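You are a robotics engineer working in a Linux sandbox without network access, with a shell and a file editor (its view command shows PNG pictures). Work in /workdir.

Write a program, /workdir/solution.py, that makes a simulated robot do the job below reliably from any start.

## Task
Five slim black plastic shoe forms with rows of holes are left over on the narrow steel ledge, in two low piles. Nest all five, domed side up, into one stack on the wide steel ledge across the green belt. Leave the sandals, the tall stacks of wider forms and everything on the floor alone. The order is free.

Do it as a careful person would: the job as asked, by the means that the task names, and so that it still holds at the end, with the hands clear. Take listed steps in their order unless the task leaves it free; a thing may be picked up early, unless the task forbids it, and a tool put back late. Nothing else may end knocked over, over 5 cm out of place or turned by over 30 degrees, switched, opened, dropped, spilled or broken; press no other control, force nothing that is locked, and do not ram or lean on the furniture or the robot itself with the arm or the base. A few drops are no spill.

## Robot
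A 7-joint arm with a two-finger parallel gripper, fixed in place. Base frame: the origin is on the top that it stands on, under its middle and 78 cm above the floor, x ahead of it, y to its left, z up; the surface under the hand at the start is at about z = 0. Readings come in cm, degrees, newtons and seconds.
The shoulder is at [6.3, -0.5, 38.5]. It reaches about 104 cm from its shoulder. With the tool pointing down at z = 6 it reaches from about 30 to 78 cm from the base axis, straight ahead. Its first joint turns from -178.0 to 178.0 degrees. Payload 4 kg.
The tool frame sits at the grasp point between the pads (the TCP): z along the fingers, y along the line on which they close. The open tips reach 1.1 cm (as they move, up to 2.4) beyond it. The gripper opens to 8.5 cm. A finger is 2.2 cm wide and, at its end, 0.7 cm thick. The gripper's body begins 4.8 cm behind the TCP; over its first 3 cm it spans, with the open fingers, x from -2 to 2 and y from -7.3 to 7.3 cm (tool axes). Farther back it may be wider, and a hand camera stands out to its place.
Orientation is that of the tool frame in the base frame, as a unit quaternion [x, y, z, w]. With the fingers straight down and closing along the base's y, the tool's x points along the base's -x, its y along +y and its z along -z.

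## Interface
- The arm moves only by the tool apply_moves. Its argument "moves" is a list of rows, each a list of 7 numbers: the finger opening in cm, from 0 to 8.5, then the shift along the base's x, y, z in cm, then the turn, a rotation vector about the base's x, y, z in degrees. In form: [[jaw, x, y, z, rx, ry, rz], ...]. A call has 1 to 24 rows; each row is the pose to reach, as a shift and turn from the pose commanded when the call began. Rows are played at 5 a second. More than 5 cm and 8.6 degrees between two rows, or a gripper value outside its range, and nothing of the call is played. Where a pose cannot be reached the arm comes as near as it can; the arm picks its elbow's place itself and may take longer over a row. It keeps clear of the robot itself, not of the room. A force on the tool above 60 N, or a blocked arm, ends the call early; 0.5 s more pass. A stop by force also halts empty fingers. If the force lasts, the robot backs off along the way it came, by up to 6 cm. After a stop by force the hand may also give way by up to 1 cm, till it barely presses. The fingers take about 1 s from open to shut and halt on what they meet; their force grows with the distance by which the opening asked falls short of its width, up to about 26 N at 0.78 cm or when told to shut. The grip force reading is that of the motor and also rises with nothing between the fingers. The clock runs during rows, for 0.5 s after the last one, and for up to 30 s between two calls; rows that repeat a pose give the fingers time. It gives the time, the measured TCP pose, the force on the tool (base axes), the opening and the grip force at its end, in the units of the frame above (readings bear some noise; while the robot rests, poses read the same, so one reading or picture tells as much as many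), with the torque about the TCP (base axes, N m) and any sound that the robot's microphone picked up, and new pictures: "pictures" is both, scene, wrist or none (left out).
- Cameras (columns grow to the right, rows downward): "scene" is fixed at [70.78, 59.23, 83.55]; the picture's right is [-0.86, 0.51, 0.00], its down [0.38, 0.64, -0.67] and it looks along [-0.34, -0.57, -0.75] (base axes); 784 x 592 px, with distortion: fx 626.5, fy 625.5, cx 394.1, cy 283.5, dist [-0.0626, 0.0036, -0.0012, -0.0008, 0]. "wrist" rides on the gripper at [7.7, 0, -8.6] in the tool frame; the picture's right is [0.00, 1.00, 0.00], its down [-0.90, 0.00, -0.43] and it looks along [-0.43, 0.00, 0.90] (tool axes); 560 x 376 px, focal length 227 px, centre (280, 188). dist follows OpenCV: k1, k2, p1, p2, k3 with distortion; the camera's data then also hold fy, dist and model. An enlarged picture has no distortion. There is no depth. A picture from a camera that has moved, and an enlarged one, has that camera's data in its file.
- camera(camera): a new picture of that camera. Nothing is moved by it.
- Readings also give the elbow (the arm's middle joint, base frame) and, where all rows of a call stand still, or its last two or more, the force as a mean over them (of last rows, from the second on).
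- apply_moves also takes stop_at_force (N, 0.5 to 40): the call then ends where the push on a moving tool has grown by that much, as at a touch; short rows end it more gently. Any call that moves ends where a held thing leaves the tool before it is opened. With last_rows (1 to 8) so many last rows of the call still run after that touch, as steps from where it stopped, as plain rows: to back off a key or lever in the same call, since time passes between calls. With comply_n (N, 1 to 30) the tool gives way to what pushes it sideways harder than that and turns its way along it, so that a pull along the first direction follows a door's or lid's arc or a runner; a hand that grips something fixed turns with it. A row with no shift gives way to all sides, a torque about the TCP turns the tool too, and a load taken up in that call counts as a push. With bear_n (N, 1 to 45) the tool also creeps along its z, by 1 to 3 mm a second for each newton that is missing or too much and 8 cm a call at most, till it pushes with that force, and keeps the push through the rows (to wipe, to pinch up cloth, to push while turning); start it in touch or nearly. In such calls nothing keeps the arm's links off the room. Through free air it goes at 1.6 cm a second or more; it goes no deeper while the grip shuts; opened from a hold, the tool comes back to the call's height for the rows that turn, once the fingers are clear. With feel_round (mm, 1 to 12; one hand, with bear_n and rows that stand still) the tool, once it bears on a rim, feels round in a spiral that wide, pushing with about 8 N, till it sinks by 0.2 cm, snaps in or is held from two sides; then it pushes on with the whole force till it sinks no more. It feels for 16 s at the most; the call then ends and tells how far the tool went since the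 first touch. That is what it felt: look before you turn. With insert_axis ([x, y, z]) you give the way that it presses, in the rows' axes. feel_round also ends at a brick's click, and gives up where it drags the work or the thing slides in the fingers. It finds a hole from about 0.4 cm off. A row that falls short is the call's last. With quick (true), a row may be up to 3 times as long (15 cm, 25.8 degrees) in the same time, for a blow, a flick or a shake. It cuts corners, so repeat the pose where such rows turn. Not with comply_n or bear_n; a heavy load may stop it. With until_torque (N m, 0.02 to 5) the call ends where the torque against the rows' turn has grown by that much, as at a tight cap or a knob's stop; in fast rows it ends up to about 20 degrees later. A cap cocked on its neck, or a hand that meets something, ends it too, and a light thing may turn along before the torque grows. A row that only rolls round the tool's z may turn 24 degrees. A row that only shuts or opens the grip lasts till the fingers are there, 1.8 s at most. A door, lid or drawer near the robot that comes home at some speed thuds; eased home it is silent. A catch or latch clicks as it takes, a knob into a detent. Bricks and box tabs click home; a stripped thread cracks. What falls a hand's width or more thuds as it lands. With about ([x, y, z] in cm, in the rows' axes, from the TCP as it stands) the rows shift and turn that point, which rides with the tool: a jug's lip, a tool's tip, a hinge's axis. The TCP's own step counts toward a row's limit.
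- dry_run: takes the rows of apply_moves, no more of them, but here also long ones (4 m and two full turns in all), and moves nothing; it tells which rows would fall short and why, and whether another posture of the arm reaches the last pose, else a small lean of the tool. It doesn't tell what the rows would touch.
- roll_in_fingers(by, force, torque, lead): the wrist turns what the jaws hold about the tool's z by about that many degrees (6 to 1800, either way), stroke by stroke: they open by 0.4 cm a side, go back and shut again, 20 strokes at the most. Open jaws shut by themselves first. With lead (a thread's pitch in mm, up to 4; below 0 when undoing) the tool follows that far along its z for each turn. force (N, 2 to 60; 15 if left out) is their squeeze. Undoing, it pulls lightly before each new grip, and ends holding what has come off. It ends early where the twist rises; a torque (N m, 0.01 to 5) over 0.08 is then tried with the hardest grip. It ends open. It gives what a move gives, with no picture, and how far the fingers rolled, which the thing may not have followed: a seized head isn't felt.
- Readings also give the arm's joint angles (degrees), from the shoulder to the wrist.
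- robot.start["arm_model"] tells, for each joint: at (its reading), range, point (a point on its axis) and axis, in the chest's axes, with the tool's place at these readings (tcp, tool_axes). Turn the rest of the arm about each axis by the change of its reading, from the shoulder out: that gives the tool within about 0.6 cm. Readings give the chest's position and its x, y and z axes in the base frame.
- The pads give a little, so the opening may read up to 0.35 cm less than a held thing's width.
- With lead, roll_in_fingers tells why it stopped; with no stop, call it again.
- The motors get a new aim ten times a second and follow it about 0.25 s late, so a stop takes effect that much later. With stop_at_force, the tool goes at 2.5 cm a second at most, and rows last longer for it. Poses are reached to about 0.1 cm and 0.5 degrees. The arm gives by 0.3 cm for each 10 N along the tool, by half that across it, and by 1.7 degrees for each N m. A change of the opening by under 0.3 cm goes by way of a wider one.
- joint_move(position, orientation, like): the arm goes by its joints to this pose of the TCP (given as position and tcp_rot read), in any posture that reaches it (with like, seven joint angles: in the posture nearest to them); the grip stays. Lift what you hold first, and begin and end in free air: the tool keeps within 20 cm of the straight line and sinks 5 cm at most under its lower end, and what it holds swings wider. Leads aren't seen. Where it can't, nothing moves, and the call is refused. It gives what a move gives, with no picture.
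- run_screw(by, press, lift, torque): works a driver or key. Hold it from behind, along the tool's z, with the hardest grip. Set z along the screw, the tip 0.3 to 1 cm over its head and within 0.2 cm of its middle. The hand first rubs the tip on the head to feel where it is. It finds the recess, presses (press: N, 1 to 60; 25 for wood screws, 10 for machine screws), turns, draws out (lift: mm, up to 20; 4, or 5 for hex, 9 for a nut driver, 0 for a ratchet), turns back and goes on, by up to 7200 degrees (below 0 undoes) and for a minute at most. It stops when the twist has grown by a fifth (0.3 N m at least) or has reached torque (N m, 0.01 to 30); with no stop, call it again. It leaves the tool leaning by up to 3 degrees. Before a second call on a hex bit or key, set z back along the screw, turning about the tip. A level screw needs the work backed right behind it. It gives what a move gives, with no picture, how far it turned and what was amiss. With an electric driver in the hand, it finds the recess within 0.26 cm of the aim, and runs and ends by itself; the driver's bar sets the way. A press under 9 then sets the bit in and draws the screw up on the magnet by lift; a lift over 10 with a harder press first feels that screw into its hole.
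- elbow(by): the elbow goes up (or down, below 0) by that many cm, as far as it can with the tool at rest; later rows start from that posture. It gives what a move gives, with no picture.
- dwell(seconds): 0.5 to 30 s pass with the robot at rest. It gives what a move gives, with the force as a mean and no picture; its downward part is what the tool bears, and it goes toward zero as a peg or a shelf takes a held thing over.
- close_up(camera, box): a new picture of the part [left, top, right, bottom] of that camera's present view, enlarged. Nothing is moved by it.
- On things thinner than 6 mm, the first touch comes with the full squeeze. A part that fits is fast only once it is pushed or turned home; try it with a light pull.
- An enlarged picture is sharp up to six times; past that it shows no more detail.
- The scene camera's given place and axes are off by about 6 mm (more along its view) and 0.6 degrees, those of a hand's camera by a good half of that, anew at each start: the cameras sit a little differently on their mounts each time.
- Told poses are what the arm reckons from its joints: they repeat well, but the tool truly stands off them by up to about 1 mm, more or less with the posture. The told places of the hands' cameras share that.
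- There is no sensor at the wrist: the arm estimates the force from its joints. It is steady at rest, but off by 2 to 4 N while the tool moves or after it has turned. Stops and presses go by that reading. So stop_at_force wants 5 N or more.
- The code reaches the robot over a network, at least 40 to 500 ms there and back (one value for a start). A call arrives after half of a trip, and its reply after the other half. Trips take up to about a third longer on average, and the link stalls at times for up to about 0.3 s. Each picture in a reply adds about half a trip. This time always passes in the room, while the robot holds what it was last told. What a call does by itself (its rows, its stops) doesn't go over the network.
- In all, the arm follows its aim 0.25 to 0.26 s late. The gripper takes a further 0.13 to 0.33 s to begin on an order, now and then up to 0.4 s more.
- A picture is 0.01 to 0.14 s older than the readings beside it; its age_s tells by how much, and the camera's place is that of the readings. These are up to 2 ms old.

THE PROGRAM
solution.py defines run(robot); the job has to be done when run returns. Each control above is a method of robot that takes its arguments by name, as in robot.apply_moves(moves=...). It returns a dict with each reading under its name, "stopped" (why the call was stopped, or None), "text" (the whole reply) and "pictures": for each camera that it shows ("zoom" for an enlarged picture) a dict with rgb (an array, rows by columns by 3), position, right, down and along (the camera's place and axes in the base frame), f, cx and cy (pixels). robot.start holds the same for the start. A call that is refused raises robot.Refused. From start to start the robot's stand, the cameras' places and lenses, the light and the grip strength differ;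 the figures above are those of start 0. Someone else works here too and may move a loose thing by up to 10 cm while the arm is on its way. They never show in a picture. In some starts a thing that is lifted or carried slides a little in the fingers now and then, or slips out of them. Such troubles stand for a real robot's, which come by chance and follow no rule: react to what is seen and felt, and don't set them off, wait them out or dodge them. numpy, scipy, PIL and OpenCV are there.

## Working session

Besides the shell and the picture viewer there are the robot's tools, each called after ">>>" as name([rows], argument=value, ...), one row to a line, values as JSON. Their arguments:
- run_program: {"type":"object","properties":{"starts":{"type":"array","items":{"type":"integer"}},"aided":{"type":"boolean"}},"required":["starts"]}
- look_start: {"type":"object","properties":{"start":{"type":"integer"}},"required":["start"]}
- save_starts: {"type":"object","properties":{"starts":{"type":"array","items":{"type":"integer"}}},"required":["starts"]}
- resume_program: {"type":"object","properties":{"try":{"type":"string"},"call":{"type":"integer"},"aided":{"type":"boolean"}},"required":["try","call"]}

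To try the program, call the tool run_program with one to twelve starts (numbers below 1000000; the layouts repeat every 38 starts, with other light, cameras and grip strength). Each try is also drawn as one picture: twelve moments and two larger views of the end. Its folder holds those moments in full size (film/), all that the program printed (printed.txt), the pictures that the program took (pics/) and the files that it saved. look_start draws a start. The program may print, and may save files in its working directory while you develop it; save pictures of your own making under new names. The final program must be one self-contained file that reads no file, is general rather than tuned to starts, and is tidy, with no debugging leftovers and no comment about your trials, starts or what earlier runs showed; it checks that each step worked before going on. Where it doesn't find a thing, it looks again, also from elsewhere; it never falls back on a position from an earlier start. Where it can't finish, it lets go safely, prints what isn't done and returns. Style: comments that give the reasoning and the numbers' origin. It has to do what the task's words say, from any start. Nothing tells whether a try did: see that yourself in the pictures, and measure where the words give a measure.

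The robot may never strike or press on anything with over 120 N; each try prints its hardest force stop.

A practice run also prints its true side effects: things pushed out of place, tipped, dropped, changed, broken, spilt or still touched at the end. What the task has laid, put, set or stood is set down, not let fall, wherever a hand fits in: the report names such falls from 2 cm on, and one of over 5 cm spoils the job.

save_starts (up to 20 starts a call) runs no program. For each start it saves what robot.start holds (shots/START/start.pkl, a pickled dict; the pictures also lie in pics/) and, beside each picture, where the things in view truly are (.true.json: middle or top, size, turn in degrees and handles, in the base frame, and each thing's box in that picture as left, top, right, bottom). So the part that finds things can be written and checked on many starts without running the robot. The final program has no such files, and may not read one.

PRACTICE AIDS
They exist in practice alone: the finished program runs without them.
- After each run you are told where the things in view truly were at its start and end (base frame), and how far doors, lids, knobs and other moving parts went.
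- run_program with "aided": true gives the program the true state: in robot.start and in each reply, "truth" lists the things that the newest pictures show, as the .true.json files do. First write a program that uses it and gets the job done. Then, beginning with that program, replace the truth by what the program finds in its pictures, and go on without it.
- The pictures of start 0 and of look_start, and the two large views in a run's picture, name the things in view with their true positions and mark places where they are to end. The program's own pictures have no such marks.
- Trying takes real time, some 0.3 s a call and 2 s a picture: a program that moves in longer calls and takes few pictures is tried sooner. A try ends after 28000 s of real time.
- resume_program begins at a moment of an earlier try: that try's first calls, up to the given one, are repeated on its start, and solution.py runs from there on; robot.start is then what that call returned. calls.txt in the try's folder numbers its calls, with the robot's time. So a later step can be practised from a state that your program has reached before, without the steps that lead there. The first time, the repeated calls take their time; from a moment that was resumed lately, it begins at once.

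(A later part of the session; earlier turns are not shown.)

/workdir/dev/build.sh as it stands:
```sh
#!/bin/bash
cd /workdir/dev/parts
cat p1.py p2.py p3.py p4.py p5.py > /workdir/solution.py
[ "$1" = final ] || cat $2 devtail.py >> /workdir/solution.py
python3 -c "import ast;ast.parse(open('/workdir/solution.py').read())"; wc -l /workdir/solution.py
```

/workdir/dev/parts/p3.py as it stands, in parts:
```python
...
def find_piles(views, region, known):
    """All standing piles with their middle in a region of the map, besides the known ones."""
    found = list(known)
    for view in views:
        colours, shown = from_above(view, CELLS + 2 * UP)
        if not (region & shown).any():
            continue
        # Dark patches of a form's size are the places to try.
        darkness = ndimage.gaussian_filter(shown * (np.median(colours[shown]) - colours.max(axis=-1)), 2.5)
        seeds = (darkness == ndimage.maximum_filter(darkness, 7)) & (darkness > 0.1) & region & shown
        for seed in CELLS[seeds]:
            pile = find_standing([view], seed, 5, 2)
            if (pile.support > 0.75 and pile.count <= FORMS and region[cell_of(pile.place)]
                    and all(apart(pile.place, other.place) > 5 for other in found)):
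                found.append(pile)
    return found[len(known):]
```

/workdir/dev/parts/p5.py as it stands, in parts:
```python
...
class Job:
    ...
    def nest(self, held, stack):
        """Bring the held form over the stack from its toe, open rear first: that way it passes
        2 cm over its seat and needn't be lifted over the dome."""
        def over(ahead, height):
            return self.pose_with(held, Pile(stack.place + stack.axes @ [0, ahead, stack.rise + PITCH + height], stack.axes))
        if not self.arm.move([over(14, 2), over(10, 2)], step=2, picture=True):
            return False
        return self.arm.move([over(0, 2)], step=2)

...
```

```bash
cd /workdir; cut -c1-260 runs/009_start3/log.txt | head -150; grep -E '^[<>]' runs/009_start1/log.txt | grep -E 'measure|close_look|sort_out' | cut -c1-230
```

```text
> survey []
      #1 apply22 t5.1 p[38.1, 38.29, 48.07] w8.51 f[4.4, 3.7, -7.4] J7 7 el[10.0, 10.0, 79.0] PIC  (74.1,-1.7,3.6 y33 t0) (74.1,-1.7,2.9 y33 t0) (74.0,-1.7,2.3 y33 t0) (60.1,-18.5,3.0 y92 t0) (60.0,-18.5,2.3 y92 t0)
      #2 apply12 t8.6 p[65.89, 27.94, 47.9] w8.51 f[4.0, 4.3, -7.4] J7 12 el[24.0, 14.0, 74.0] PIC  (74.1,-1.7,3.6 y33 t0) (74.1,-1.7,2.9 y33 t0) (74.0,-1.7,2.3 y33 t0) (60.1,-18.5,3.0 y92 t0) (60.0,-18.5,2.3 y92 t0)
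      #3 apply12 t12.0 p[55.93, -0.04, 48.0] w8.51 f[4.6, 5.4, -7.7] J7 12 el[17.0, 6.0, 79.0] PIC  (74.1,-1.7,3.6 y33 t0) (74.1,-1.7,2.9 y33 t0) (74.0,-1.7,2.3 y33 t0) (60.1,-18.5,3.0 y92 t0) (60.0,-18.5,2.3 y92 t0)
      #4 apply12 t15.5 p[65.85, -27.89, 48.04] w8.51 f[2.1, 4.9, -6.1] J7 17 el[30.0, -2.0, 73.0] PIC  (74.1,-1.7,3.6 y33 t0) (74.1,-1.7,2.9 y33 t0) (74.0,-1.7,2.3 y33 t0) (60.1,-18.5,3.0 y92 t0) (60.0,-18.5,2.3 y92 t0)
      #5 apply12 t18.9 p[38.14, -38.23, 48.0] w8.51 f[3.8, 3.9, -7.0] J7 17 el[20.0, -3.0, 78.0] PIC  (74.1,-1.7,3.6 y33 t0) (74.1,-1.7,2.9 y33 t0) (74.0,-1.7,2.3 y33 t0) (60.1,-18.5,3.0 y92 t0) (60.0,-18.5,2.3 y92 t0)
> measure [P(73.5,-1.2,-0.0 h123 t0 n2.81 s0.93)]
      #6 apply19 t25.7 p[73.22, -12.15, 21.98] w8.51 f[4.0, 4.3, -6.6] J7 -64 el[45.0, -6.0, 53.0] PIC  (74.1,-1.7,3.6 y33 t0) (74.1,-1.7,2.9 y33 t0) (74.0,-1.7,2.3 y33 t0) (60.1,-18.5,3.0 y92 t0) (60.0,-18.5,2.3 y92 t0)
      #7 apply17 t30.2 p[73.91, -1.25, 23.22] w8.51 f[3.4, 5.4, -8.2] J7 23 el[38.0, 9.0, 64.0] PIC  (74.1,-1.7,3.6 y33 t0) (74.1,-1.7,2.9 y33 t0) (74.0,-1.7,2.3 y33 t0) (60.1,-18.5,3.0 y92 t0) (60.0,-18.5,2.3 y92 t0)
      #8 apply17 t34.6 p[73.68, 9.74, 22.0] w8.51 f[2.5, 4.3, -4.1] J7 82 el[43.0, 13.0, 54.0] PIC  (74.1,-1.7,3.6 y33 t0) (74.1,-1.7,2.9 y33 t0) (74.0,-1.7,2.3 y33 t0) (60.1,-18.5,3.0 y92 t0) (60.0,-18.5,2.3 y92 t0)
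< measure None | [P(74.0,-1.7,0.0 h123 t0 n3.06 s1.00)] mount [ 0.13  0.05 -0.11 -0.09  0.04  0.02]
> measure [P(59.9,-18.2,0.0 h-178 t0 n1.42 s0.97)]
      #9 apply22 t40.3 p[63.47, -19.98, 24.01] w8.51 f[4.7, 5.9, -6.9] J7 -7 el[40.0, -2.0, 63.0]  
      #10 apply10 t43.2 p[56.31, -28.57, 21.95] w8.51 f[3.6, 3.8, -4.7] J7 -42 el[40.0, -9.0, 61.0] PIC  (74.1,-1.7,3.6 y33 t0) (74.1,-1.7,2.9 y33 t0) (74.0,-1.7,2.3 y33 t0) (60.1,-18.5,3.0 y92 t0) (60.0,-18.5,2.3 y92 t0)
      #11 apply17 t47.6 p[60.31, -18.33, 23.18] w8.51 f[4.1, 4.9, -7.3] J7 34 el[34.0, 3.0, 70.0] PIC  (74.1,-1.7,3.6 y33 t0) (74.1,-1.7,2.9 y33 t0) (74.0,-1.7,2.3 y33 t0) (60.1,-18.5,3.0 y92 t0) (60.0,-18.5,2.3 y92 t0)
      #12 apply17 t52.1 p[63.46, -7.82, 22.03] w8.51 f[2.7, 4.1, -5.8] J7 82 el[38.0, 7.0, 65.0] PIC  (74.1,-1.7,3.6 y33 t0) (74.1,-1.7,2.9 y33 t0) (74.0,-1.7,2.3 y33 t0) (60.1,-18.5,3.0 y92 t0) (60.0,-18.5,2.3 y92 t0)
      #13 apply22 t57.7 p[58.79, -24.41, 23.98] w8.51 f[4.3, 3.9, -5.6] J7 -12 el[40.0, -4.0, 63.0]  
      #14 apply8 t60.1 p[56.48, -28.9, 21.98] w8.51 f[3.2, 3.3, -3.4] J7 -42 el[41.0, -9.0, 61.0] PIC  (74.1,-1.7,3.6 y33 t0) (74.1,-1.7,2.9 y33 t0) (74.0,-1.7,2.3 y33 t0) (60.1,-18.5,3.0 y92 t0) (60.0,-18.5,2.3 y92 t0)
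      #15 apply17 t64.6 p[60.45, -18.58, 23.17] w8.51 f[2.9, 4.9, -6.1] J7 34 el[34.0, 3.0, 70.0] PIC  (74.1,-1.7,3.6 y33 t0) (74.1,-1.7,2.9 y33 t0) (74.0,-1.7,2.3 y33 t0) (60.1,-18.5,3.0 y92 t0) (60.0,-18.5,2.3 y92 t0)
      #16 apply17 t69.0 p[63.56, -8.02, 21.97] w8.51 f[1.4, 3.2, -5.0] J7 82 el[38.0, 7.0, 64.0] PIC  (74.1,-1.7,3.6 y33 t0) (74.1,-1.7,2.9 y33 t0) (74.0,-1.7,2.3 y33 t0) (60.1,-18.5,3.0 y92 t0) (60.0,-18.5,2.3 y92 t0)
< measure None | [P(74.0,-1.7,0.0 h123 t0 n3.06 s1.00) P(60.0,-18.5,0.0 h-178 t0 n2.33 s0.99)] mount [ 0.2   0.04 -0.38 -0.    0.08 -0.02]
< survey None | [P(74.0,-1.7,0.0 h123 t0 n3.06 s1.00) P(60.0,-18.5,0.0 h-178 t0 n2.33 s0.99)]
> move_one []
      #17 apply16 t73.5 p[71.35, 32.33, 35.97] w8.51 f[4.3, 5.2, -6.7] J7 17 el[29.0, 20.0, 68.0] PIC  (74.1,-1.7,3.6 y33 t0) (74.1,-1.7,2.9 y33 t0) (74.0,-1.7,2.3 y33 t0) (60.1,-18.5,3.0 y92 t0) (60.0,-18.5,2.3 y92 t0)
      #18 apply13 t77.2 p[70.74, -1.66, 35.9] w8.51 f[3.6, 4.9, -7.6] J7 25 el[29.0, 9.0, 73.0] PIC  (74.1,-1.7,3.6 y33 t0) (74.1,-1.7,2.9 y33 t0) (74.0,-1.7,2.3 y33 t0) (60.1,-18.5,3.0 y92 t0) (60.0,-18.5,2.3 y92 t0)
> close_look [P(74.0,-1.7,0.0 h123 t0 n3.06 s1.00)]
      #19 apply15 t81.3 p[74.99, -3.17, 9.34] w8.51 f[3.5, 4.8, -6.2] J7 -38 el[46.0, 6.0, 49.0] PIC  (74.1,-1.7,3.6 y33 t0) (74.1,-1.7,2.9 y33 t0) (74.0,-1.7,2.3 y33 t0) (60.1,-18.5,3.0 y92 t0) (60.0,-18.5,2.3 y92 t0)
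< close_look P(74.0,-1.6,0.0 h123 t0 n3.12 s1.00) | [P(60.0,-18.5,0.0 h-178 t0 n2.33 s0.99) P(74.0,-1.6,0.0 h123 t0 n3.12 s1.00)]
> pick [P(74.0,-1.6,0.0 h123 t0 n3.12 s1.00)]
      #20 apply1 t82.6 p[74.99, -3.16, 8.75] w8.51 f[2.9, 5.0, -4.9] J7 -38 el[46.0, 6.0, 49.0]  
      #21 apply13 t86.0 p[75.03, -3.08, 2.32] w8.51 f[1.3, 0.5, -0.5] J7 -37 el[47.0, 6.0, 45.0]  
      #22 apply3 t87.9 p[75.05, -3.08, 2.41] w7.44 f[1.1, 1.4, -0.8] J7 -37 el[47.0, 6.0, 45.0]  
< pick P(-1.8,0.0,1.1 h180 t180 n1.00 s0.00) | [P(60.0,-18.5,0.0 h-178 t0 n2.33 s0.99) P(74.0,-1.6,0.0 h123 t0 n2.12 s0.00)]
> carry [P(-1.8,0.0,1.1 h180 t180 n1.00 s0.00) P(43.0,46.0,0.0 h-129 t0 n1.00 s0.00)]
      #23 apply22 t93.2 p[76.99, 32.86, 5.32] w7.44 f[1.5, 0.3, -1.8] J7 10 el[42.0, 21.0, 44.0]  
      #24 apply19 t97.8 p[44.08, 47.34, 3.57] w7.44 f[0.7, 0.9, -1.0] J7 25 el[22.0, 36.0, 54.0]  
< carry True | [P(60.0,-18.5,0.0 h-178 t0 n2.33 s0.99) P(74.0,-1.6,0.0 h123 t0 n2.12 s0.00)]
> set_down []
      #25 apply11 t100.7 p[44.11, 47.47, 1.53] w7.44 f[-1.0, -0.9, -1.5] J7 24 el[23.0, 36.0, 52.0] stopped in row 10: the force on the tool changed by as much as was ask 
      #26 apply3 t102.5 p[44.13, 47.47, 1.53] w8.51 f[-0.7, -2.2, -1.3] J7 24 el[23.0, 36.0, 52.0]  
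< set_down None | [P(60.0,-18.5,0.0 h-178 t0 n2.33 s0.99) P(74.0,-1.6,0.0 h123 t0 n2.12 s0.00)]
> close_look [P(43.0,46.0,0.0 h-129 t0 n1.00 s0.00)]
      #27 apply3 t104.0 p[44.09, 47.33, 8.49] w8.51 f[-0.3, -0.8, -1.1] J7 24 el[22.0, 34.0, 57.0] PIC  (42.9,46.4,2.3 y143 t0) (74.1,-1.6,2.9 y33 t0) (74.1,-1.6,2.3 y33 t0) (60.1,-18.5,3.0 y92 t0) (60.0,-18.5,2.3 y92 t0)
< close_look P(42.8,46.3,0.0 h-127 t0 n1.22 s0.97) | [P(60.0,-18.5,0.0 h-178 t0 n2.33 s0.99) P(74.0,-1.6,0.0 h123 t0 n2.12 s0.00) P(42.8,46.3,0.0 h-127 t0 n1.22 s0.97)]
< move_one None | [P(60.0,-18.5,0.0 h-178 t0 n2.33 s0.99) P(74.0,-1.6,0.0 h123 t0 n2.12 s0.00) P(42.8,46.3,0.0 h-127 t0 n1.22 s0.97)]
> move_one []
      #28 apply16 t108.3 p[71.18, 32.53, 35.92] w8.51 f[0.9, -2.1, -2.8] J7 21 el[28.0, 22.0, 67.0] PIC  (42.9,46.4,2.3 y143 t0) (74.1,-1.6,2.9 y33 t0) (74.1,-1.6,2.3 y33 t0) (60.1,-18.5,3.0 y92 t0) (60.0,-18.5,2.3 y92 t0)
      #29 apply13 t112.0 p[70.75, -1.54, 35.86] w8.51 f[-1.4, -1.3, -1.6] J7 29 el[30.0, 11.0, 71.0] PIC  (42.9,46.4,2.3 y143 t0) (74.1,-1.6,2.9 y33 t0) (74.1,-1.6,2.3 y33 t0) (60.1,-18.5,3.0 y92 t0) (60.0,-18.5,2.3 y92 t0)
> close_look [P(74.0,-1.6,0.0 h123 t0 n2.12 s0.00)]
      #30 apply15 t116.0 p[75.06, -3.08, 8.7] w8.51 f[-1.6, -1.2, -0.7] J7 -36 el[46.0, 7.0, 47.0] PIC  (42.9,46.4,2.3 y143 t0) (74.1,-1.6,2.9 y33 t0) (74.1,-1.6,2.3 y33 t0) (60.1,-18.5,3.0 y92 t0) (60.0,-18.5,2.3 y92 t0)
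< close_look P(74.0,-1.6,0.0 h123 t0 n2.19 s1.00) | [P(60.0,-18.5,0.0 h-178 t0 n2.33 s0.99) P(42.8,46.3,0.0 h-127 t0 n1.22 s0.97) P(74.0,-1.6,0.0 h123 t0 n2.19 s1.00)]
> pick [P(74.0,-1.6,0.0 h123 t0 n2.19 s1.00)]
      #31 apply1 t117.3 p[75.0, -3.23, 8.31] w8.51 f[-0.4, -1.0, 0.1] J7 -36 el[46.0, 7.0, 47.0]  
      #32 apply14 t121.0 p[74.98, -3.05, 1.79] w8.51 f[-0.9, -0.2, -1.3] J7 -36 el[47.0, 7.0, 43.0]  
      #33 apply3 t123.2 p[75.02, -3.04, 1.87] w7.44 f[-1.1, -0.8, 0.2] J7 -36 el[47.0, 7.0, 43.0]  
< pick P(-1.7,0.0,1.1 h-180 t180 n1.00 s0.00) | [P(60.0,-18.5,0.0 h-178 t0 n2.33 s0.99) P(42.8,46.3,0.0 h-127 t0 n1.22 s0.97) P(74.0,-1.6,0.0 h123 t0 n1.19 s0.00)]
> carry [P(-1.7,0.0,1.1 h-180 t180 n1.00 s0.00) P(34.3,35.1,0.0 h-127 t0 n1.00 s0.00)]
      #34 apply22 t128.5 p[76.7, 33.06, 5.15] w7.44 f[0.0, -0.3, -0.5] J7 12 el[41.0, 22.0, 43.0]  
      #35 apply22 t133.8 p[41.61, 31.27, 3.71] w7.44 f[0.2, -0.5, -1.2] J7 46 el[23.0, 32.0, 60.0]  
      #36 apply5 t135.7 p[35.39, 36.48, 3.57] w7.44 f[-0.1, -2.1, -0.5] J7 47 el[18.0, 34.0, 60.0]  
< carry True | [P(60.0,-18.5,0.0 h-178 t0 n2.33 s0.99) P(42.8,46.3,0.0 h-127 t0 n1.22 s0.97) P(74.0,-1.6,0.0 h123 t0 n1.19 s0.00)]
> nest [P(-1.7,0.0,1.1 h-180 t180 n1.00 s0.00) P(42.8,46.3,0.0 h-127 t0 n1.22 s0.97)]
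      #37 apply5 t137.5 p[37.85, 39.8, 3.94] w7.44 f[-0.3, -1.3, 0.2] J7 40 el[18.0, 35.0, 59.0] PIC  (42.9,46.4,2.3 y143 t0) (36.8,38.5,5.0 y143 t0) (74.1,-1.6,2.3 y33 t0) (60.1,-18.5,3.0 y92 t0) (60.0,-18.5,2.3 y92 t0)
      #38 apply5 t139.6 p[43.88, 47.64, 3.83] w7.44 f[-1.3, -0.2, -0.9] J7 29 el[20.0, 37.0, 53.0]  
< nest True | [P(60.0,-18.5,0.0 h-178 t0 n2.33 s0.99) P(42.8,46.3,0.0 h-127 t0 n1.22 s0.97) P(74.0,-1.6,0.0 h123 t0 n1.19 s0.00)]
> set_down []
      #39 apply12 t142.4 p[43.87, 47.65, 1.82] w7.44 f[1.0, 0.3, 1.2] J7 30 el[21.0, 37.0, 51.0] stopped in row 10: the force on the tool changed by as much as was ask 
      #40 apply3 t144.2 p[43.87, 47.66, 1.81] w8.51 f[0.9, 0.3, 0.9] J7 30 el[21.0, 37.0, 51.0]  
< set_down None | [P(60.0,-18.5,0.0 h-178 t0 n2.33 s0.99) P(42.8,46.3,0.0 h-127 t0 n1.22 s0.97) P(74.0,-1.6,0.0 h123 t0 n1.19 s0.00)]
> close_look [P(42.8,46.3,0.0 h-127 t0 n2.22 s0.00)]
      #41 apply3 t145.7 p[43.83, 47.63, 8.88] w8.51 f[0.8, 0.4, -0.1] J7 28 el[20.0, 36.0, 56.0] PIC  (42.9,46.5,2.3 y143 t0) (42.8,46.3,2.9 y143 t0) (74.1,-1.6,2.3 y33 t0) (60.1,-18.5,3.0 y92 t0) (60.0,-18.5,2.3 y92 t0)
< close_look P(42.9,46.3,0.0 h-127 t0 n2.32 s1.00) | [P(60.0,-18.5,0.0 h-178 t0 n2.33 s0.99) P(74.0,-1.6,0.0 h123 t0 n1.19 s0.00) P(42.9,46.3,0.0 h-127 t0 n2.32 s1.00)]
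< move_one None | [P(60.0,-18.5,0.0 h-178 t0 n2.33 s0.99) P(74.0,-1.6,0.0 h123 t0 n1.19 s0.00) P(42.9,46.3,0.0 h-127 t0 n2.32 s1.00)]
> move_one []
      #42 apply16 t150.0 p[71.1, 32.64, 35.86] w8.51 f[0.8, -0.1, -0.6] J7 24 el[28.0, 23.0, 66.0] PIC  (42.9,46.5,2.3 y143 t0) (42.8,46.3,2.9 y143 t0) (74.1,-1.6,2.3 y33 t0) (60.1,-18.5,3.0 y92 t0) (60.0,-18.5,2.3 y92 t0)
      #43 apply13 t153.6 p[70.79, -1.57, 35.96] w8.51 f[0.2, -0.6, -1.2] J7 33 el[30.0, 13.0, 70.0] PIC  (42.9,46.5,2.3 y143 t0) (42.8,46.3,2.9 y143 t0) (74.1,-1.6,2.3 y33 t0) (60.1,-18.5,3.0 y92 t0) (60.0,-18.5,2.3 y92 t0)
      #44 elbow0 t156.0 p[70.81, -1.56, 35.96] w8.51 f[1.0, 1.0, -1.3] J7 16 el[28.0, 5.0, 74.0]  
> close_look [P(74.0,-1.6,0.0 h123 t0 n1.19 s0.00)]
      #45 apply15 t159.9 p[74.97, -3.11, 8.34] w8.51 f[0.2, 0.6, -0.1] J7 -42 el[46.0, 4.0, 50.0] PIC  (42.9,46.5,2.3 y143 t0) (42.8,46.3,2.9 y143 t0) (74.1,-1.6,2.3 y33 t0) (60.1,-18.5,3.0 y92 t0) (60.0,-18.5,2.3 y92 t0)
< close_look P(74.1,-1.6,0.0 h123 t0 n1.22 s1.00) | [P(60.0,-18.5,0.0 h-178 t0 n2.33 s0.99) P(42.9,46.3,0.0 h-127 t0 n2.32 s1.00) P(74.1,-1.6,0.0 h123 t0 n1.22 s1.00)]
> pick [P(74.1,-1.6,0.0 h123 t0 n1.22 s1.00)]
      #46 apply1 t161.2 p[75.04, -3.12, 8.02] w8.51 f[1.0, 0.6, 1.6] J7 -42 el[46.0, 4.0, 50.0]  
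      #47 apply14 t164.8 p[75.05, -3.16, 1.43] w8.51 f[0.3, -1.2, -0.1] J7 -42 el[47.0, 4.0, 46.0]  
      #48 apply8 t167.0 p[75.09, -3.14, 1.07] w8.51 f[-1.8, 1.0, 0.3] J7 -42 el[47.0, 4.0, 45.0] stopped in row 7: the force on the tool changed by as much as was aske 
      #49 apply1 t168.1 p[75.13, -3.2, 1.45] w8.51 f[-0.1, -0.5, -0.1] J7 -42 el[47.0, 4.0, 46.0]  
      #50 apply3 t169.9 p[75.13, -3.19, 1.54] w7.33 f[-0.6, 0.5, 2.2] J7 -42 el[47.0, 4.0, 46.0]  
< pick P(-1.9,0.0,1.4 h-180 t180 n1.00 s0.00) | [P(60.0,-18.5,0.0 h-178 t0 n2.33 s0.99) P(42.9,46.3,0.0 h-127 t0 n2.32 s1.00)]
> carry [P(-1.9,0.0,1.4 h-180 t180 n1.00 s0.00) P(34.4,35.2,0.0 h-127 t0 n1.00 s0.00)]
      #51 apply22 t175.3 p[75.52, 34.62, 5.19] w7.33 f[0.9, 0.9, -1.8] J7 5 el[42.0, 20.0, 44.0]  
      #52 apply22 t180.6 p[39.58, 31.44, 4.07] w7.33 f[0.2, 0.1, -0.4] J7 22 el[28.0, 26.0, 64.0]  
      #53 apply4 t182.2 p[35.41, 36.71, 3.79] w7.33 f[-0.2, -0.3, -0.9] J7 21 el[24.0, 29.0, 63.0]  
< carry True | [P(60.0,-18.5,0.0 h-178 t0 n2.33 s0.99) P(42.9,46.3,0.0 h-127 t0 n2.32 s1.00)]
> nest [P(-1.9,0.0,1.4 h-180 t180 n1.00 s0.00) P(42.9,46.3,0.0 h-127 t0 n2.32 s1.00)]
      #54 apply5 t184.1 p[38.0, 39.85, 4.81] w7.33 f[-1.1, -0.9, -0.3] J7 19 el[24.0, 30.0, 62.0] PIC  (42.9,46.5,2.3 y143 t0) (42.8,46.3,2.9 y143 t0) (36.8,38.3,5.6 y142 t0) (60.1,-18.5,3.0 y92 t0) (60.0,-18.5,2.3 y92 t0)
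      #55 apply5 t186.2 p[44.06, 47.84, 4.88] w7.33 f[-0.5, 0.4, -0.9] J7 14 el[26.0, 32.0, 56.0]  
< nest True | [P(60.0,-18.5,0.0 h-178 t0 n2.33 s0.99) P(42.9,46.3,0.0 h-127 t0 n2.32 s1.00)]
> set_down []
      #56 apply15 t189.2 p[44.03, 47.85, 2.72] w7.33 f[-0.9, 0.8, 0.6] J7 14 el[26.0, 33.0, 55.0] stopped in row 10: the force on the tool changed by as much as was ask 
      #57 apply3 t191.0 p[44.03, 47.84, 2.71] w8.51 f[-0.7, 0.1, 0.7] J7 14 el[26.0, 33.0, 55.0]  
< set_down None | [P(60.0,-18.5,0.0 h-178 t0 n2.33 s0.99) P(42.9,46.3,0.0 h-127 t0 n2.32 s1.00)]
> close_look [P(42.9,46.3,0.0 h-127 t0 n3.32 s0.00)]
      #58 apply3 t192.6 p[43.93, 47.69, 9.39] w8.51 f[0.0, -0.1, 0.5] J7 13 el[25.0, 31.0, 59.0] PIC  (43.0,46.5,2.3 y143 t0) (42.8,46.3,2.9 y143 t0) (42.8,46.3,3.5 y143 t0) (60.1,-18.5,3.0 y92 t0) (60.0,-18.5,2.3 y92 t0)
< close_look P(42.9,46.4,0.0 h-127 t0 n3.30 s1.00) | [P(60.0,-18.5,0.0 h-178 t0 n2.33 s0.99) P(42.9,46.4,0.0 h-127 t0 n3.30 s1.00)]
< move_one None | [P(60.0,-18.5,0.0 h-178 t0 n2.33 s0.99) P(42.9,46.4,0.0 h-127 t0 n3.30 s1.00)]
> move_one []
      #59 apply16 t196.9 p[71.28, 32.39, 35.96] w8.51 f[0.4, -0.6, -1.3] J7 12 el[30.0, 17.0, 69.0] PIC  (43.0,46.5,2.3 y143 t0) (42.8,46.3,2.9 y143 t0) (42.8,46.3,3.5 y143 t0) (60.1,-18.5,3.0 y92 t0) (60.0,-18.5,2.3 y92 t0)
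      #60 apply20 t201.9 p[56.94, -17.4, 35.92] w8.51 f[-1.7, -0.4, -0.4] J7 20 el[21.0, 2.0, 78.0] PIC  (43.0,46.5,2.3 y143 t0) (42.8,46.3,2.9 y143 t0) (42.8,46.3,3.5 y143 t0) (60.1,-18.5,3.0 y92 t0) (60.0,-18.5,2.3 y92 t0)
> close_look [P(60.0,-18.5,0.0 h-178 t0 n2.33 s0.99)]
      #61 apply11 t205.3 p[61.84, -18.39, 8.84] w8.51 f[0.9, 0.8, -0.6] J7 39 el[42.0, -4.0, 60.0] PIC  (43.0,46.5,2.3 y143 t0) (42.8,46.3,2.9 y143 t0) (42.8,46.3,3.5 y143 t0) (60.1,-18.5,3.0 y92 t0) (60.0,-18.5,2.3 y92 t0)
< close_look P(60.0,-18.4,0.0 h-178 t0 n2.20 s0.99) | [P(42.9,46.4,0.0 h-127 t0 n3.30 s1.00) P(60.0,-18.4,0.0 h-178 t0 n2.20 s0.99)]
> pick [P(60.0,-18.4,0.0 h-178 t0 n2.20 s0.99)]
      #62 apply1 t206.6 p[61.83, -18.43, 8.3] w8.51 f[-0.7, 0.9, -0.6] J7 40 el[42.0, -4.0, 59.0]  
      #63 apply14 t210.2 p[61.81, -18.32, 1.72] w8.51 f[0.5, 0.7, 1.3] J7 41 el[44.0, -5.0, 55.0]  
      #64 apply3 t212.6 p[61.85, -18.35, 1.8] w7.44 f[-0.9, -0.8, -0.6] J7 40 el[44.0, -5.0, 55.0]  
< pick P(-1.8,0.0,1.1 h-180 t180 n1.00 s0.00) | [P(42.9,46.4,0.0 h-127 t0 n3.30 s1.00) P(60.0,-18.4,0.0 h-178 t0 n1.20 s0.00)]
> carry [P(-1.8,0.0,1.1 h-180 t180 n1.00 s0.00) P(34.4,35.2,0.0 h-127 t0 n1.00 s0.00)]
      #65 apply22 t218.0 p[83.97, 10.35, 5.33] w7.44 f[-1.1, -0.1, 1.4] J7 8 el[47.0, 9.0, 44.0]  
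      #66 apply22 t223.4 p[62.25, 43.82, 3.48] w7.44 f[0.4, -0.7, 0.6] J7 6 el[37.0, 28.0, 44.0]  
      #67 apply18 t227.9 p[35.55, 36.65, 3.59] w7.44 f[-0.9, -0.8, 0.4] J7 26 el[23.0, 30.0, 63.0]  
< carry True | [P(42.9,46.4,0.0 h-127 t0 n3.30 s1.00) P(60.0,-18.4,0.0 h-178 t0 n1.20 s0.00)]
> nest [P(-1.8,0.0,1.1 h-180 t180 n1.00 s0.00) P(42.9,46.4,0.0 h-127 t0 n3.30 s1.00)]
      #68 apply4 t229.5 p[37.99, 39.95, 5.12] w7.44 f[-1.1, -1.3, 1.2] J7 24 el[22.0, 31.0, 62.0] PIC  (43.0,46.5,2.3 y143 t0) (42.8,46.3,2.9 y143 t0) (42.8,46.3,3.5 y143 t0) (36.9,38.5,6.3 y143 t2) (60.0,-18.4,2.3 y92 t0)
      #69 apply5 t231.7 p[43.99, 47.81, 5.04] w7.44 f[0.0, -0.6, 1.2] J7 17 el[24.0, 33.0, 56.0]  
< nest True | [P(42.9,46.4,0.0 h-127 t0 n3.30 s1.00) P(60.0,-18.4,0.0 h-178 t0 n1.20 s0.00)]
> set_down []
      #70 apply16 t234.7 p[44.05, 47.88, 2.92] w7.44 f[-0.9, -1.0, 0.6] J7 17 el[25.0, 34.0, 55.0] stopped in row 11: the force on the tool changed by as much as was ask 
      #71 apply3 t236.8 p[43.97, 47.83, 2.94] w8.51 f[-1.2, -0.2, -0.6] J7 17 el[25.0, 34.0, 55.0]  
< set_down None | [P(42.9,46.4,0.0 h-127 t0 n3.30 s1.00) P(60.0,-18.4,0.0 h-178 t0 n1.20 s0.00)]
> close_look [P(42.9,46.4,0.0 h-127 t0 n4.30 s0.00)]
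      #72 apply3 t238.2 p[44.02, 47.76, 10.05] w8.51 f[0.5, -0.5, -0.2] J7 16 el[24.0, 32.0, 59.0] PIC  (43.1,46.6,2.3 y143 t0) (42.9,46.4,2.9 y143 t0) (42.9,46.3,3.5 y143 t0) (42.9,46.3,4.1 y143 t0) (60.0,-18.4,2.3 y92 t0)
< close_look P(43.0,46.5,0.0 h-127 t0 n4.41 s1.00) | [P(60.0,-18.4,0.0 h-178 t0 n1.20 s0.00) P(43.0,46.5,0.0 h-127 t0 n4.41 s1.00)]
< move_one None | [P(60.0,-18.4,0.0 h-178 t0 n1.20 s0.00) P(43.0,46.5,0.0 h-127 t0 n4.41 s1.00)]
> move_one []
      #73 apply16 t242.5 p[71.18, 32.42, 35.95] w8.51 f[0.4, -0.7, -1.0] J7 15 el[29.0, 18.0, 68.0] PIC  (43.1,46.6,2.3 y143 t0) (42.9,46.4,2.9 y143 t0) (42.9,46.3,3.5 y143 t0) (42.9,46.3,4.1 y143 t0) (60.0,-18.4,2.3 y92 t0)
      #74 apply20 t247.6 p[56.89, -17.34, 35.83] w8.51 f[-0.6, 0.1, -0.8] J7 25 el[21.0, 3.0, 78.0] PIC  (43.1,46.6,2.3 y143 t0) (42.9,46.4,2.9 y143 t0) (42.9,46.3,3.5 y143 t0) (42.9,46.3,4.1 y143 t0) (60.0,-18.4,2.3 y92 t0)
> close_look [P(60.0,-18.4,0.0 h-178 t0 n1.20 s0.00)]
      #75 apply11 t250.8 p[61.88, -18.36, 8.47] w8.51 f[0.4, 0.2, -1.3] J7 42 el[43.0, -3.0, 59.0] PIC  (43.1,46.6,2.3 y143 t0) (42.9,46.4,2.9 y143 t0) (42.9,46.3,3.5 y143 t0) (42.9,46.3,4.1 y143 t0) (60.0,-18.4,2.3 y92 t0)
< close_look P(60.0,-18.4,0.0 h-178 t0 n1.23 s1.00) | [P(43.0,46.5,0.0 h-127 t0 n4.41 s1.00) P(60.0,-18.4,0.0 h-178 t0 n1.23 s1.00)]
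> pick [P(60.0,-18.4,0.0 h-178 t0 n1.23 s1.00)]
      #76 apply1 t252.1 p[61.76, -18.41, 7.98] w8.51 f[0.5, -0.6, -0.4] J7 43 el[43.0, -3.0, 59.0]  
      #77 apply14 t255.7 p[61.79, -18.27, 1.47] w8.51 f[-0.1, 0.5, 0.6] J7 44 el[45.0, -4.0, 54.0]  
      #78 apply9 t257.9 p[61.79, -18.26, 1.06] w8.51 f[-0.1, -0.2, 0.2] J7 44 el[45.0, -4.0, 54.0] stopped in row 7: the force on the tool changed by as much as was aske 
      #79 apply1 t258.9 p[61.81, -18.29, 1.4] w8.51 f[-0.3, -0.2, 0.0] J7 44 el[45.0, -4.0, 54.0]  
      #80 apply3 t260.8 p[61.81, -18.25, 1.54] w7.33 f[1.0, -0.8, 2.3] J7 44 el[45.0, -4.0, 54.0]  
< pick P(-1.8,0.0,1.4 h-180 t180 n1.00 s0.00) | [P(43.0,46.5,0.0 h-127 t0 n4.41 s1.00)]
> carry [P(-1.8,0.0,1.4 h-180 t180 n1.00 s0.00) P(34.5,35.3,0.0 h-127 t0 n1.00 s0.00)]
      #81 apply22 t266.1 p[84.32, 15.14, 5.71] w7.33 f[-0.4, -1.0, -0.6] J7 8 el[46.0, 11.0, 44.0]  
      #82 apply22 t272.1 p[58.02, 41.42, 3.81] w7.33 f[0.4, -0.5, -0.1] J7 15 el[33.0, 30.0, 50.0]  
      #83 apply15 t276.0 p[35.56, 36.81, 3.96] w7.29 f[-0.6, -1.4, -0.6] J7 31 el[22.0, 31.0, 63.0]  
< carry True | [P(43.0,46.5,0.0 h-127 t0 n4.41 s1.00)]
> measure [P(42.7,40.9,0.0 h-57 t0 n3.39 s1.00)]
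< measure None | [P(42.7,40.6,-0.0 h-57 t0 n3.10 s0.97)] mount [-0.31  0.11  0.44 -0.02 -0.1  -0.03]
> measure [P(56.8,58.0,0.0 h2 t0 n2.00 s0.96)]
< measure None | [P(42.7,40.6,-0.0 h-57 t0 n3.10 s0.97) P(56.7,57.3,0.0 h2 t0 n2.32 s0.99)] mount [-0.25  0.12  0.3  -0.09 -0.11 -0.03]
> close_look [P(42.7,40.6,-0.0 h-57 t0 n3.10 s0.97)]
< close_look P(42.7,40.6,-0.0 h-57 t0 n3.41 s1.00) | [P(56.7,57.3,0.0 h2 t0 n2.32 s0.99) P(42.7,40.6,-0.0 h-57 t0 n3.41 s1.00)]
> close_look [P(63.0,-18.0,0.0 h162 t0 n1.00 s0.00)]
< close_look P(63.1,-17.9,0.0 h163 t0 n1.43 s0.97) | [P(56.7,57.3,0.0 h2 t0 n2.32 s0.99) P(42.7,40.6,-0.0 h-57 t0 n2.41 s0.00) P(63.1,-17.9,0.0 h163 t0 n1.43 s0.97)]
> close_look [P(42.7,40.6,-0.0 h-57 t0 n2.41 s0.00)]
< close_look P(42.7,40.6,-0.0 h-57 t0 n2.43 s1.00) | [P(56.7,57.3,0.0 h2 t0 n2.32 s0.99) P(63.1,-17.9,0.0 h163 t0 n1.43 s0.97) P(42.7,40.6,-0.0 h-57 t0 n2.43 s1.00)]
> close_look [P(63.1,-17.9,0.0 h163 t0 n2.43 s0.00)]
< close_look P(63.2,-18.0,0.0 h163 t0 n2.50 s0.94) | [P(56.7,57.3,0.0 h2 t0 n2.32 s0.99) P(42.7,40.6,-0.0 h-57 t0 n1.43 s0.00) P(63.2,-18.0,0.0 h163 t0 n2.50 s0.94)]
> close_look [P(42.7,40.6,-0.0 h-57 t0 n1.43 s0.00)]
< close_look P(42.8,40.6,-0.0 h-57 t0 n1.47 s1.00) | [P(56.7,57.3,0.0 h2 t0 n2.32 s0.99) P(63.2,-18.0,0.0 h163 t0 n2.50 s0.94) P(42.8,40.6,-0.0 h-57 t0 n1.47 s1.00)]
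> close_look [P(63.2,-18.0,0.0 h163 t0 n3.50 s0.00)]
< close_look P(63.4,-18.1,0.0 h163 t0 n3.53 s0.99) | [P(56.7,57.3,0.0 h2 t0 n2.32 s0.99) P(63.4,-18.1,0.0 h163 t0 n3.53 s0.99)]
> sort_out [[63.2, -18.0, 0.0]]
< sort_out None | [P(56.7,57.3,0.0 h2 t0 n2.32 s0.99) P(63.4,-18.0,0.0 h163 t0 n3.30 s1.00)]
> close_look [P(56.7,57.3,0.0 h2 t0 n2.32 s0.99)]
< close_look P(56.7,57.4,0.0 h2 t0 n2.31 s0.94) | [P(63.4,-18.0,0.0 h163 t0 n3.30 s1.00) P(56.7,57.4,0.0 h2 t0 n2.31 s0.94)]
> close_look [P(63.4,-18.0,0.0 h163 t0 n4.30 s0.00)]
< close_look P(63.6,-18.2,0.0 h163 t0 n4.44 s0.95) | [P(56.7,57.4,0.0 h2 t0 n1.31 s0.00) P(63.6,-18.2,0.0 h163 t0 n4.44 s0.95)]
> close_look [P(56.7,57.4,0.0 h2 t0 n1.31 s0.00)]
< close_look P(56.6,57.4,0.0 h2 t0 n1.49 s0.96) | [P(63.6,-18.2,0.0 h163 t0 n4.44 s0.95) P(56.6,57.4,0.0 h2 t0 n1.49 s0.96)]
> close_look [P(63.6,-18.2,0.0 h163 t0 n5.44 s0.00)]
< close_look P(63.7,-18.2,0.0 h164 t0 n5.38 s0.95) | [P(63.7,-18.2,0.0 h164 t0 n5.38 s0.95)]
> sort_out [[63.7, -18.2, 0.0]]
< sort_out None | []
```

View /workdir/runs/009_start1/film.png

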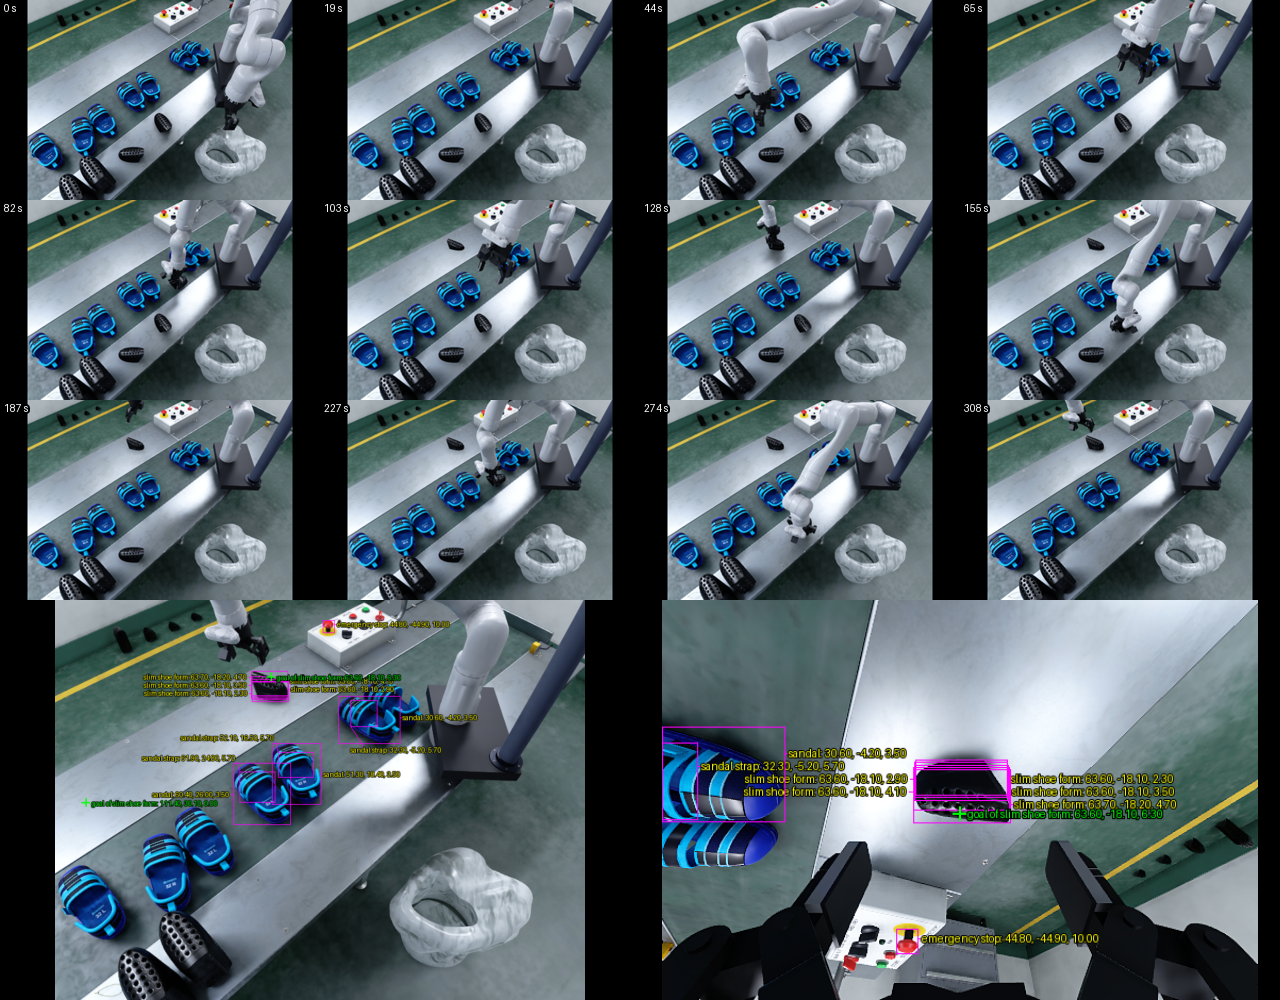

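```bash
cd /workdir; grep -ho '{"name": "wide steel ledge"[^}]*}' shots/*/pics/*.true.json | sort | uniq -c | sort -rn | cut -c1-220 | head -5; cd dev/parts; sed -i 's/pile.count <= FORMS and region/pile.count <= FORMS + 1 and region/' p3.py; sed -i 's/return self.arm.move(\[over(0, 2)\], step=2)/return self.arm.move([over(-0.25, 2)], step=2)/' p5.py; ../build.sh
```

```text
     22 {"name": "wide steel ledge", "top": [8.8, 12.4, 0.0], "size": [180.0, 30.0], "yaw": 45.0}
     14 {"name": "wide steel ledge", "top": [111.4, 30.1, 0.0], "size": [180.0, 30.0], "yaw": -135.0}
     10 {"name": "wide steel ledge", "top": [5.3, 8.8, 0.0], "size": [180.0, 30.0], "yaw": 45.0}
884 /workdir/solution.py
```

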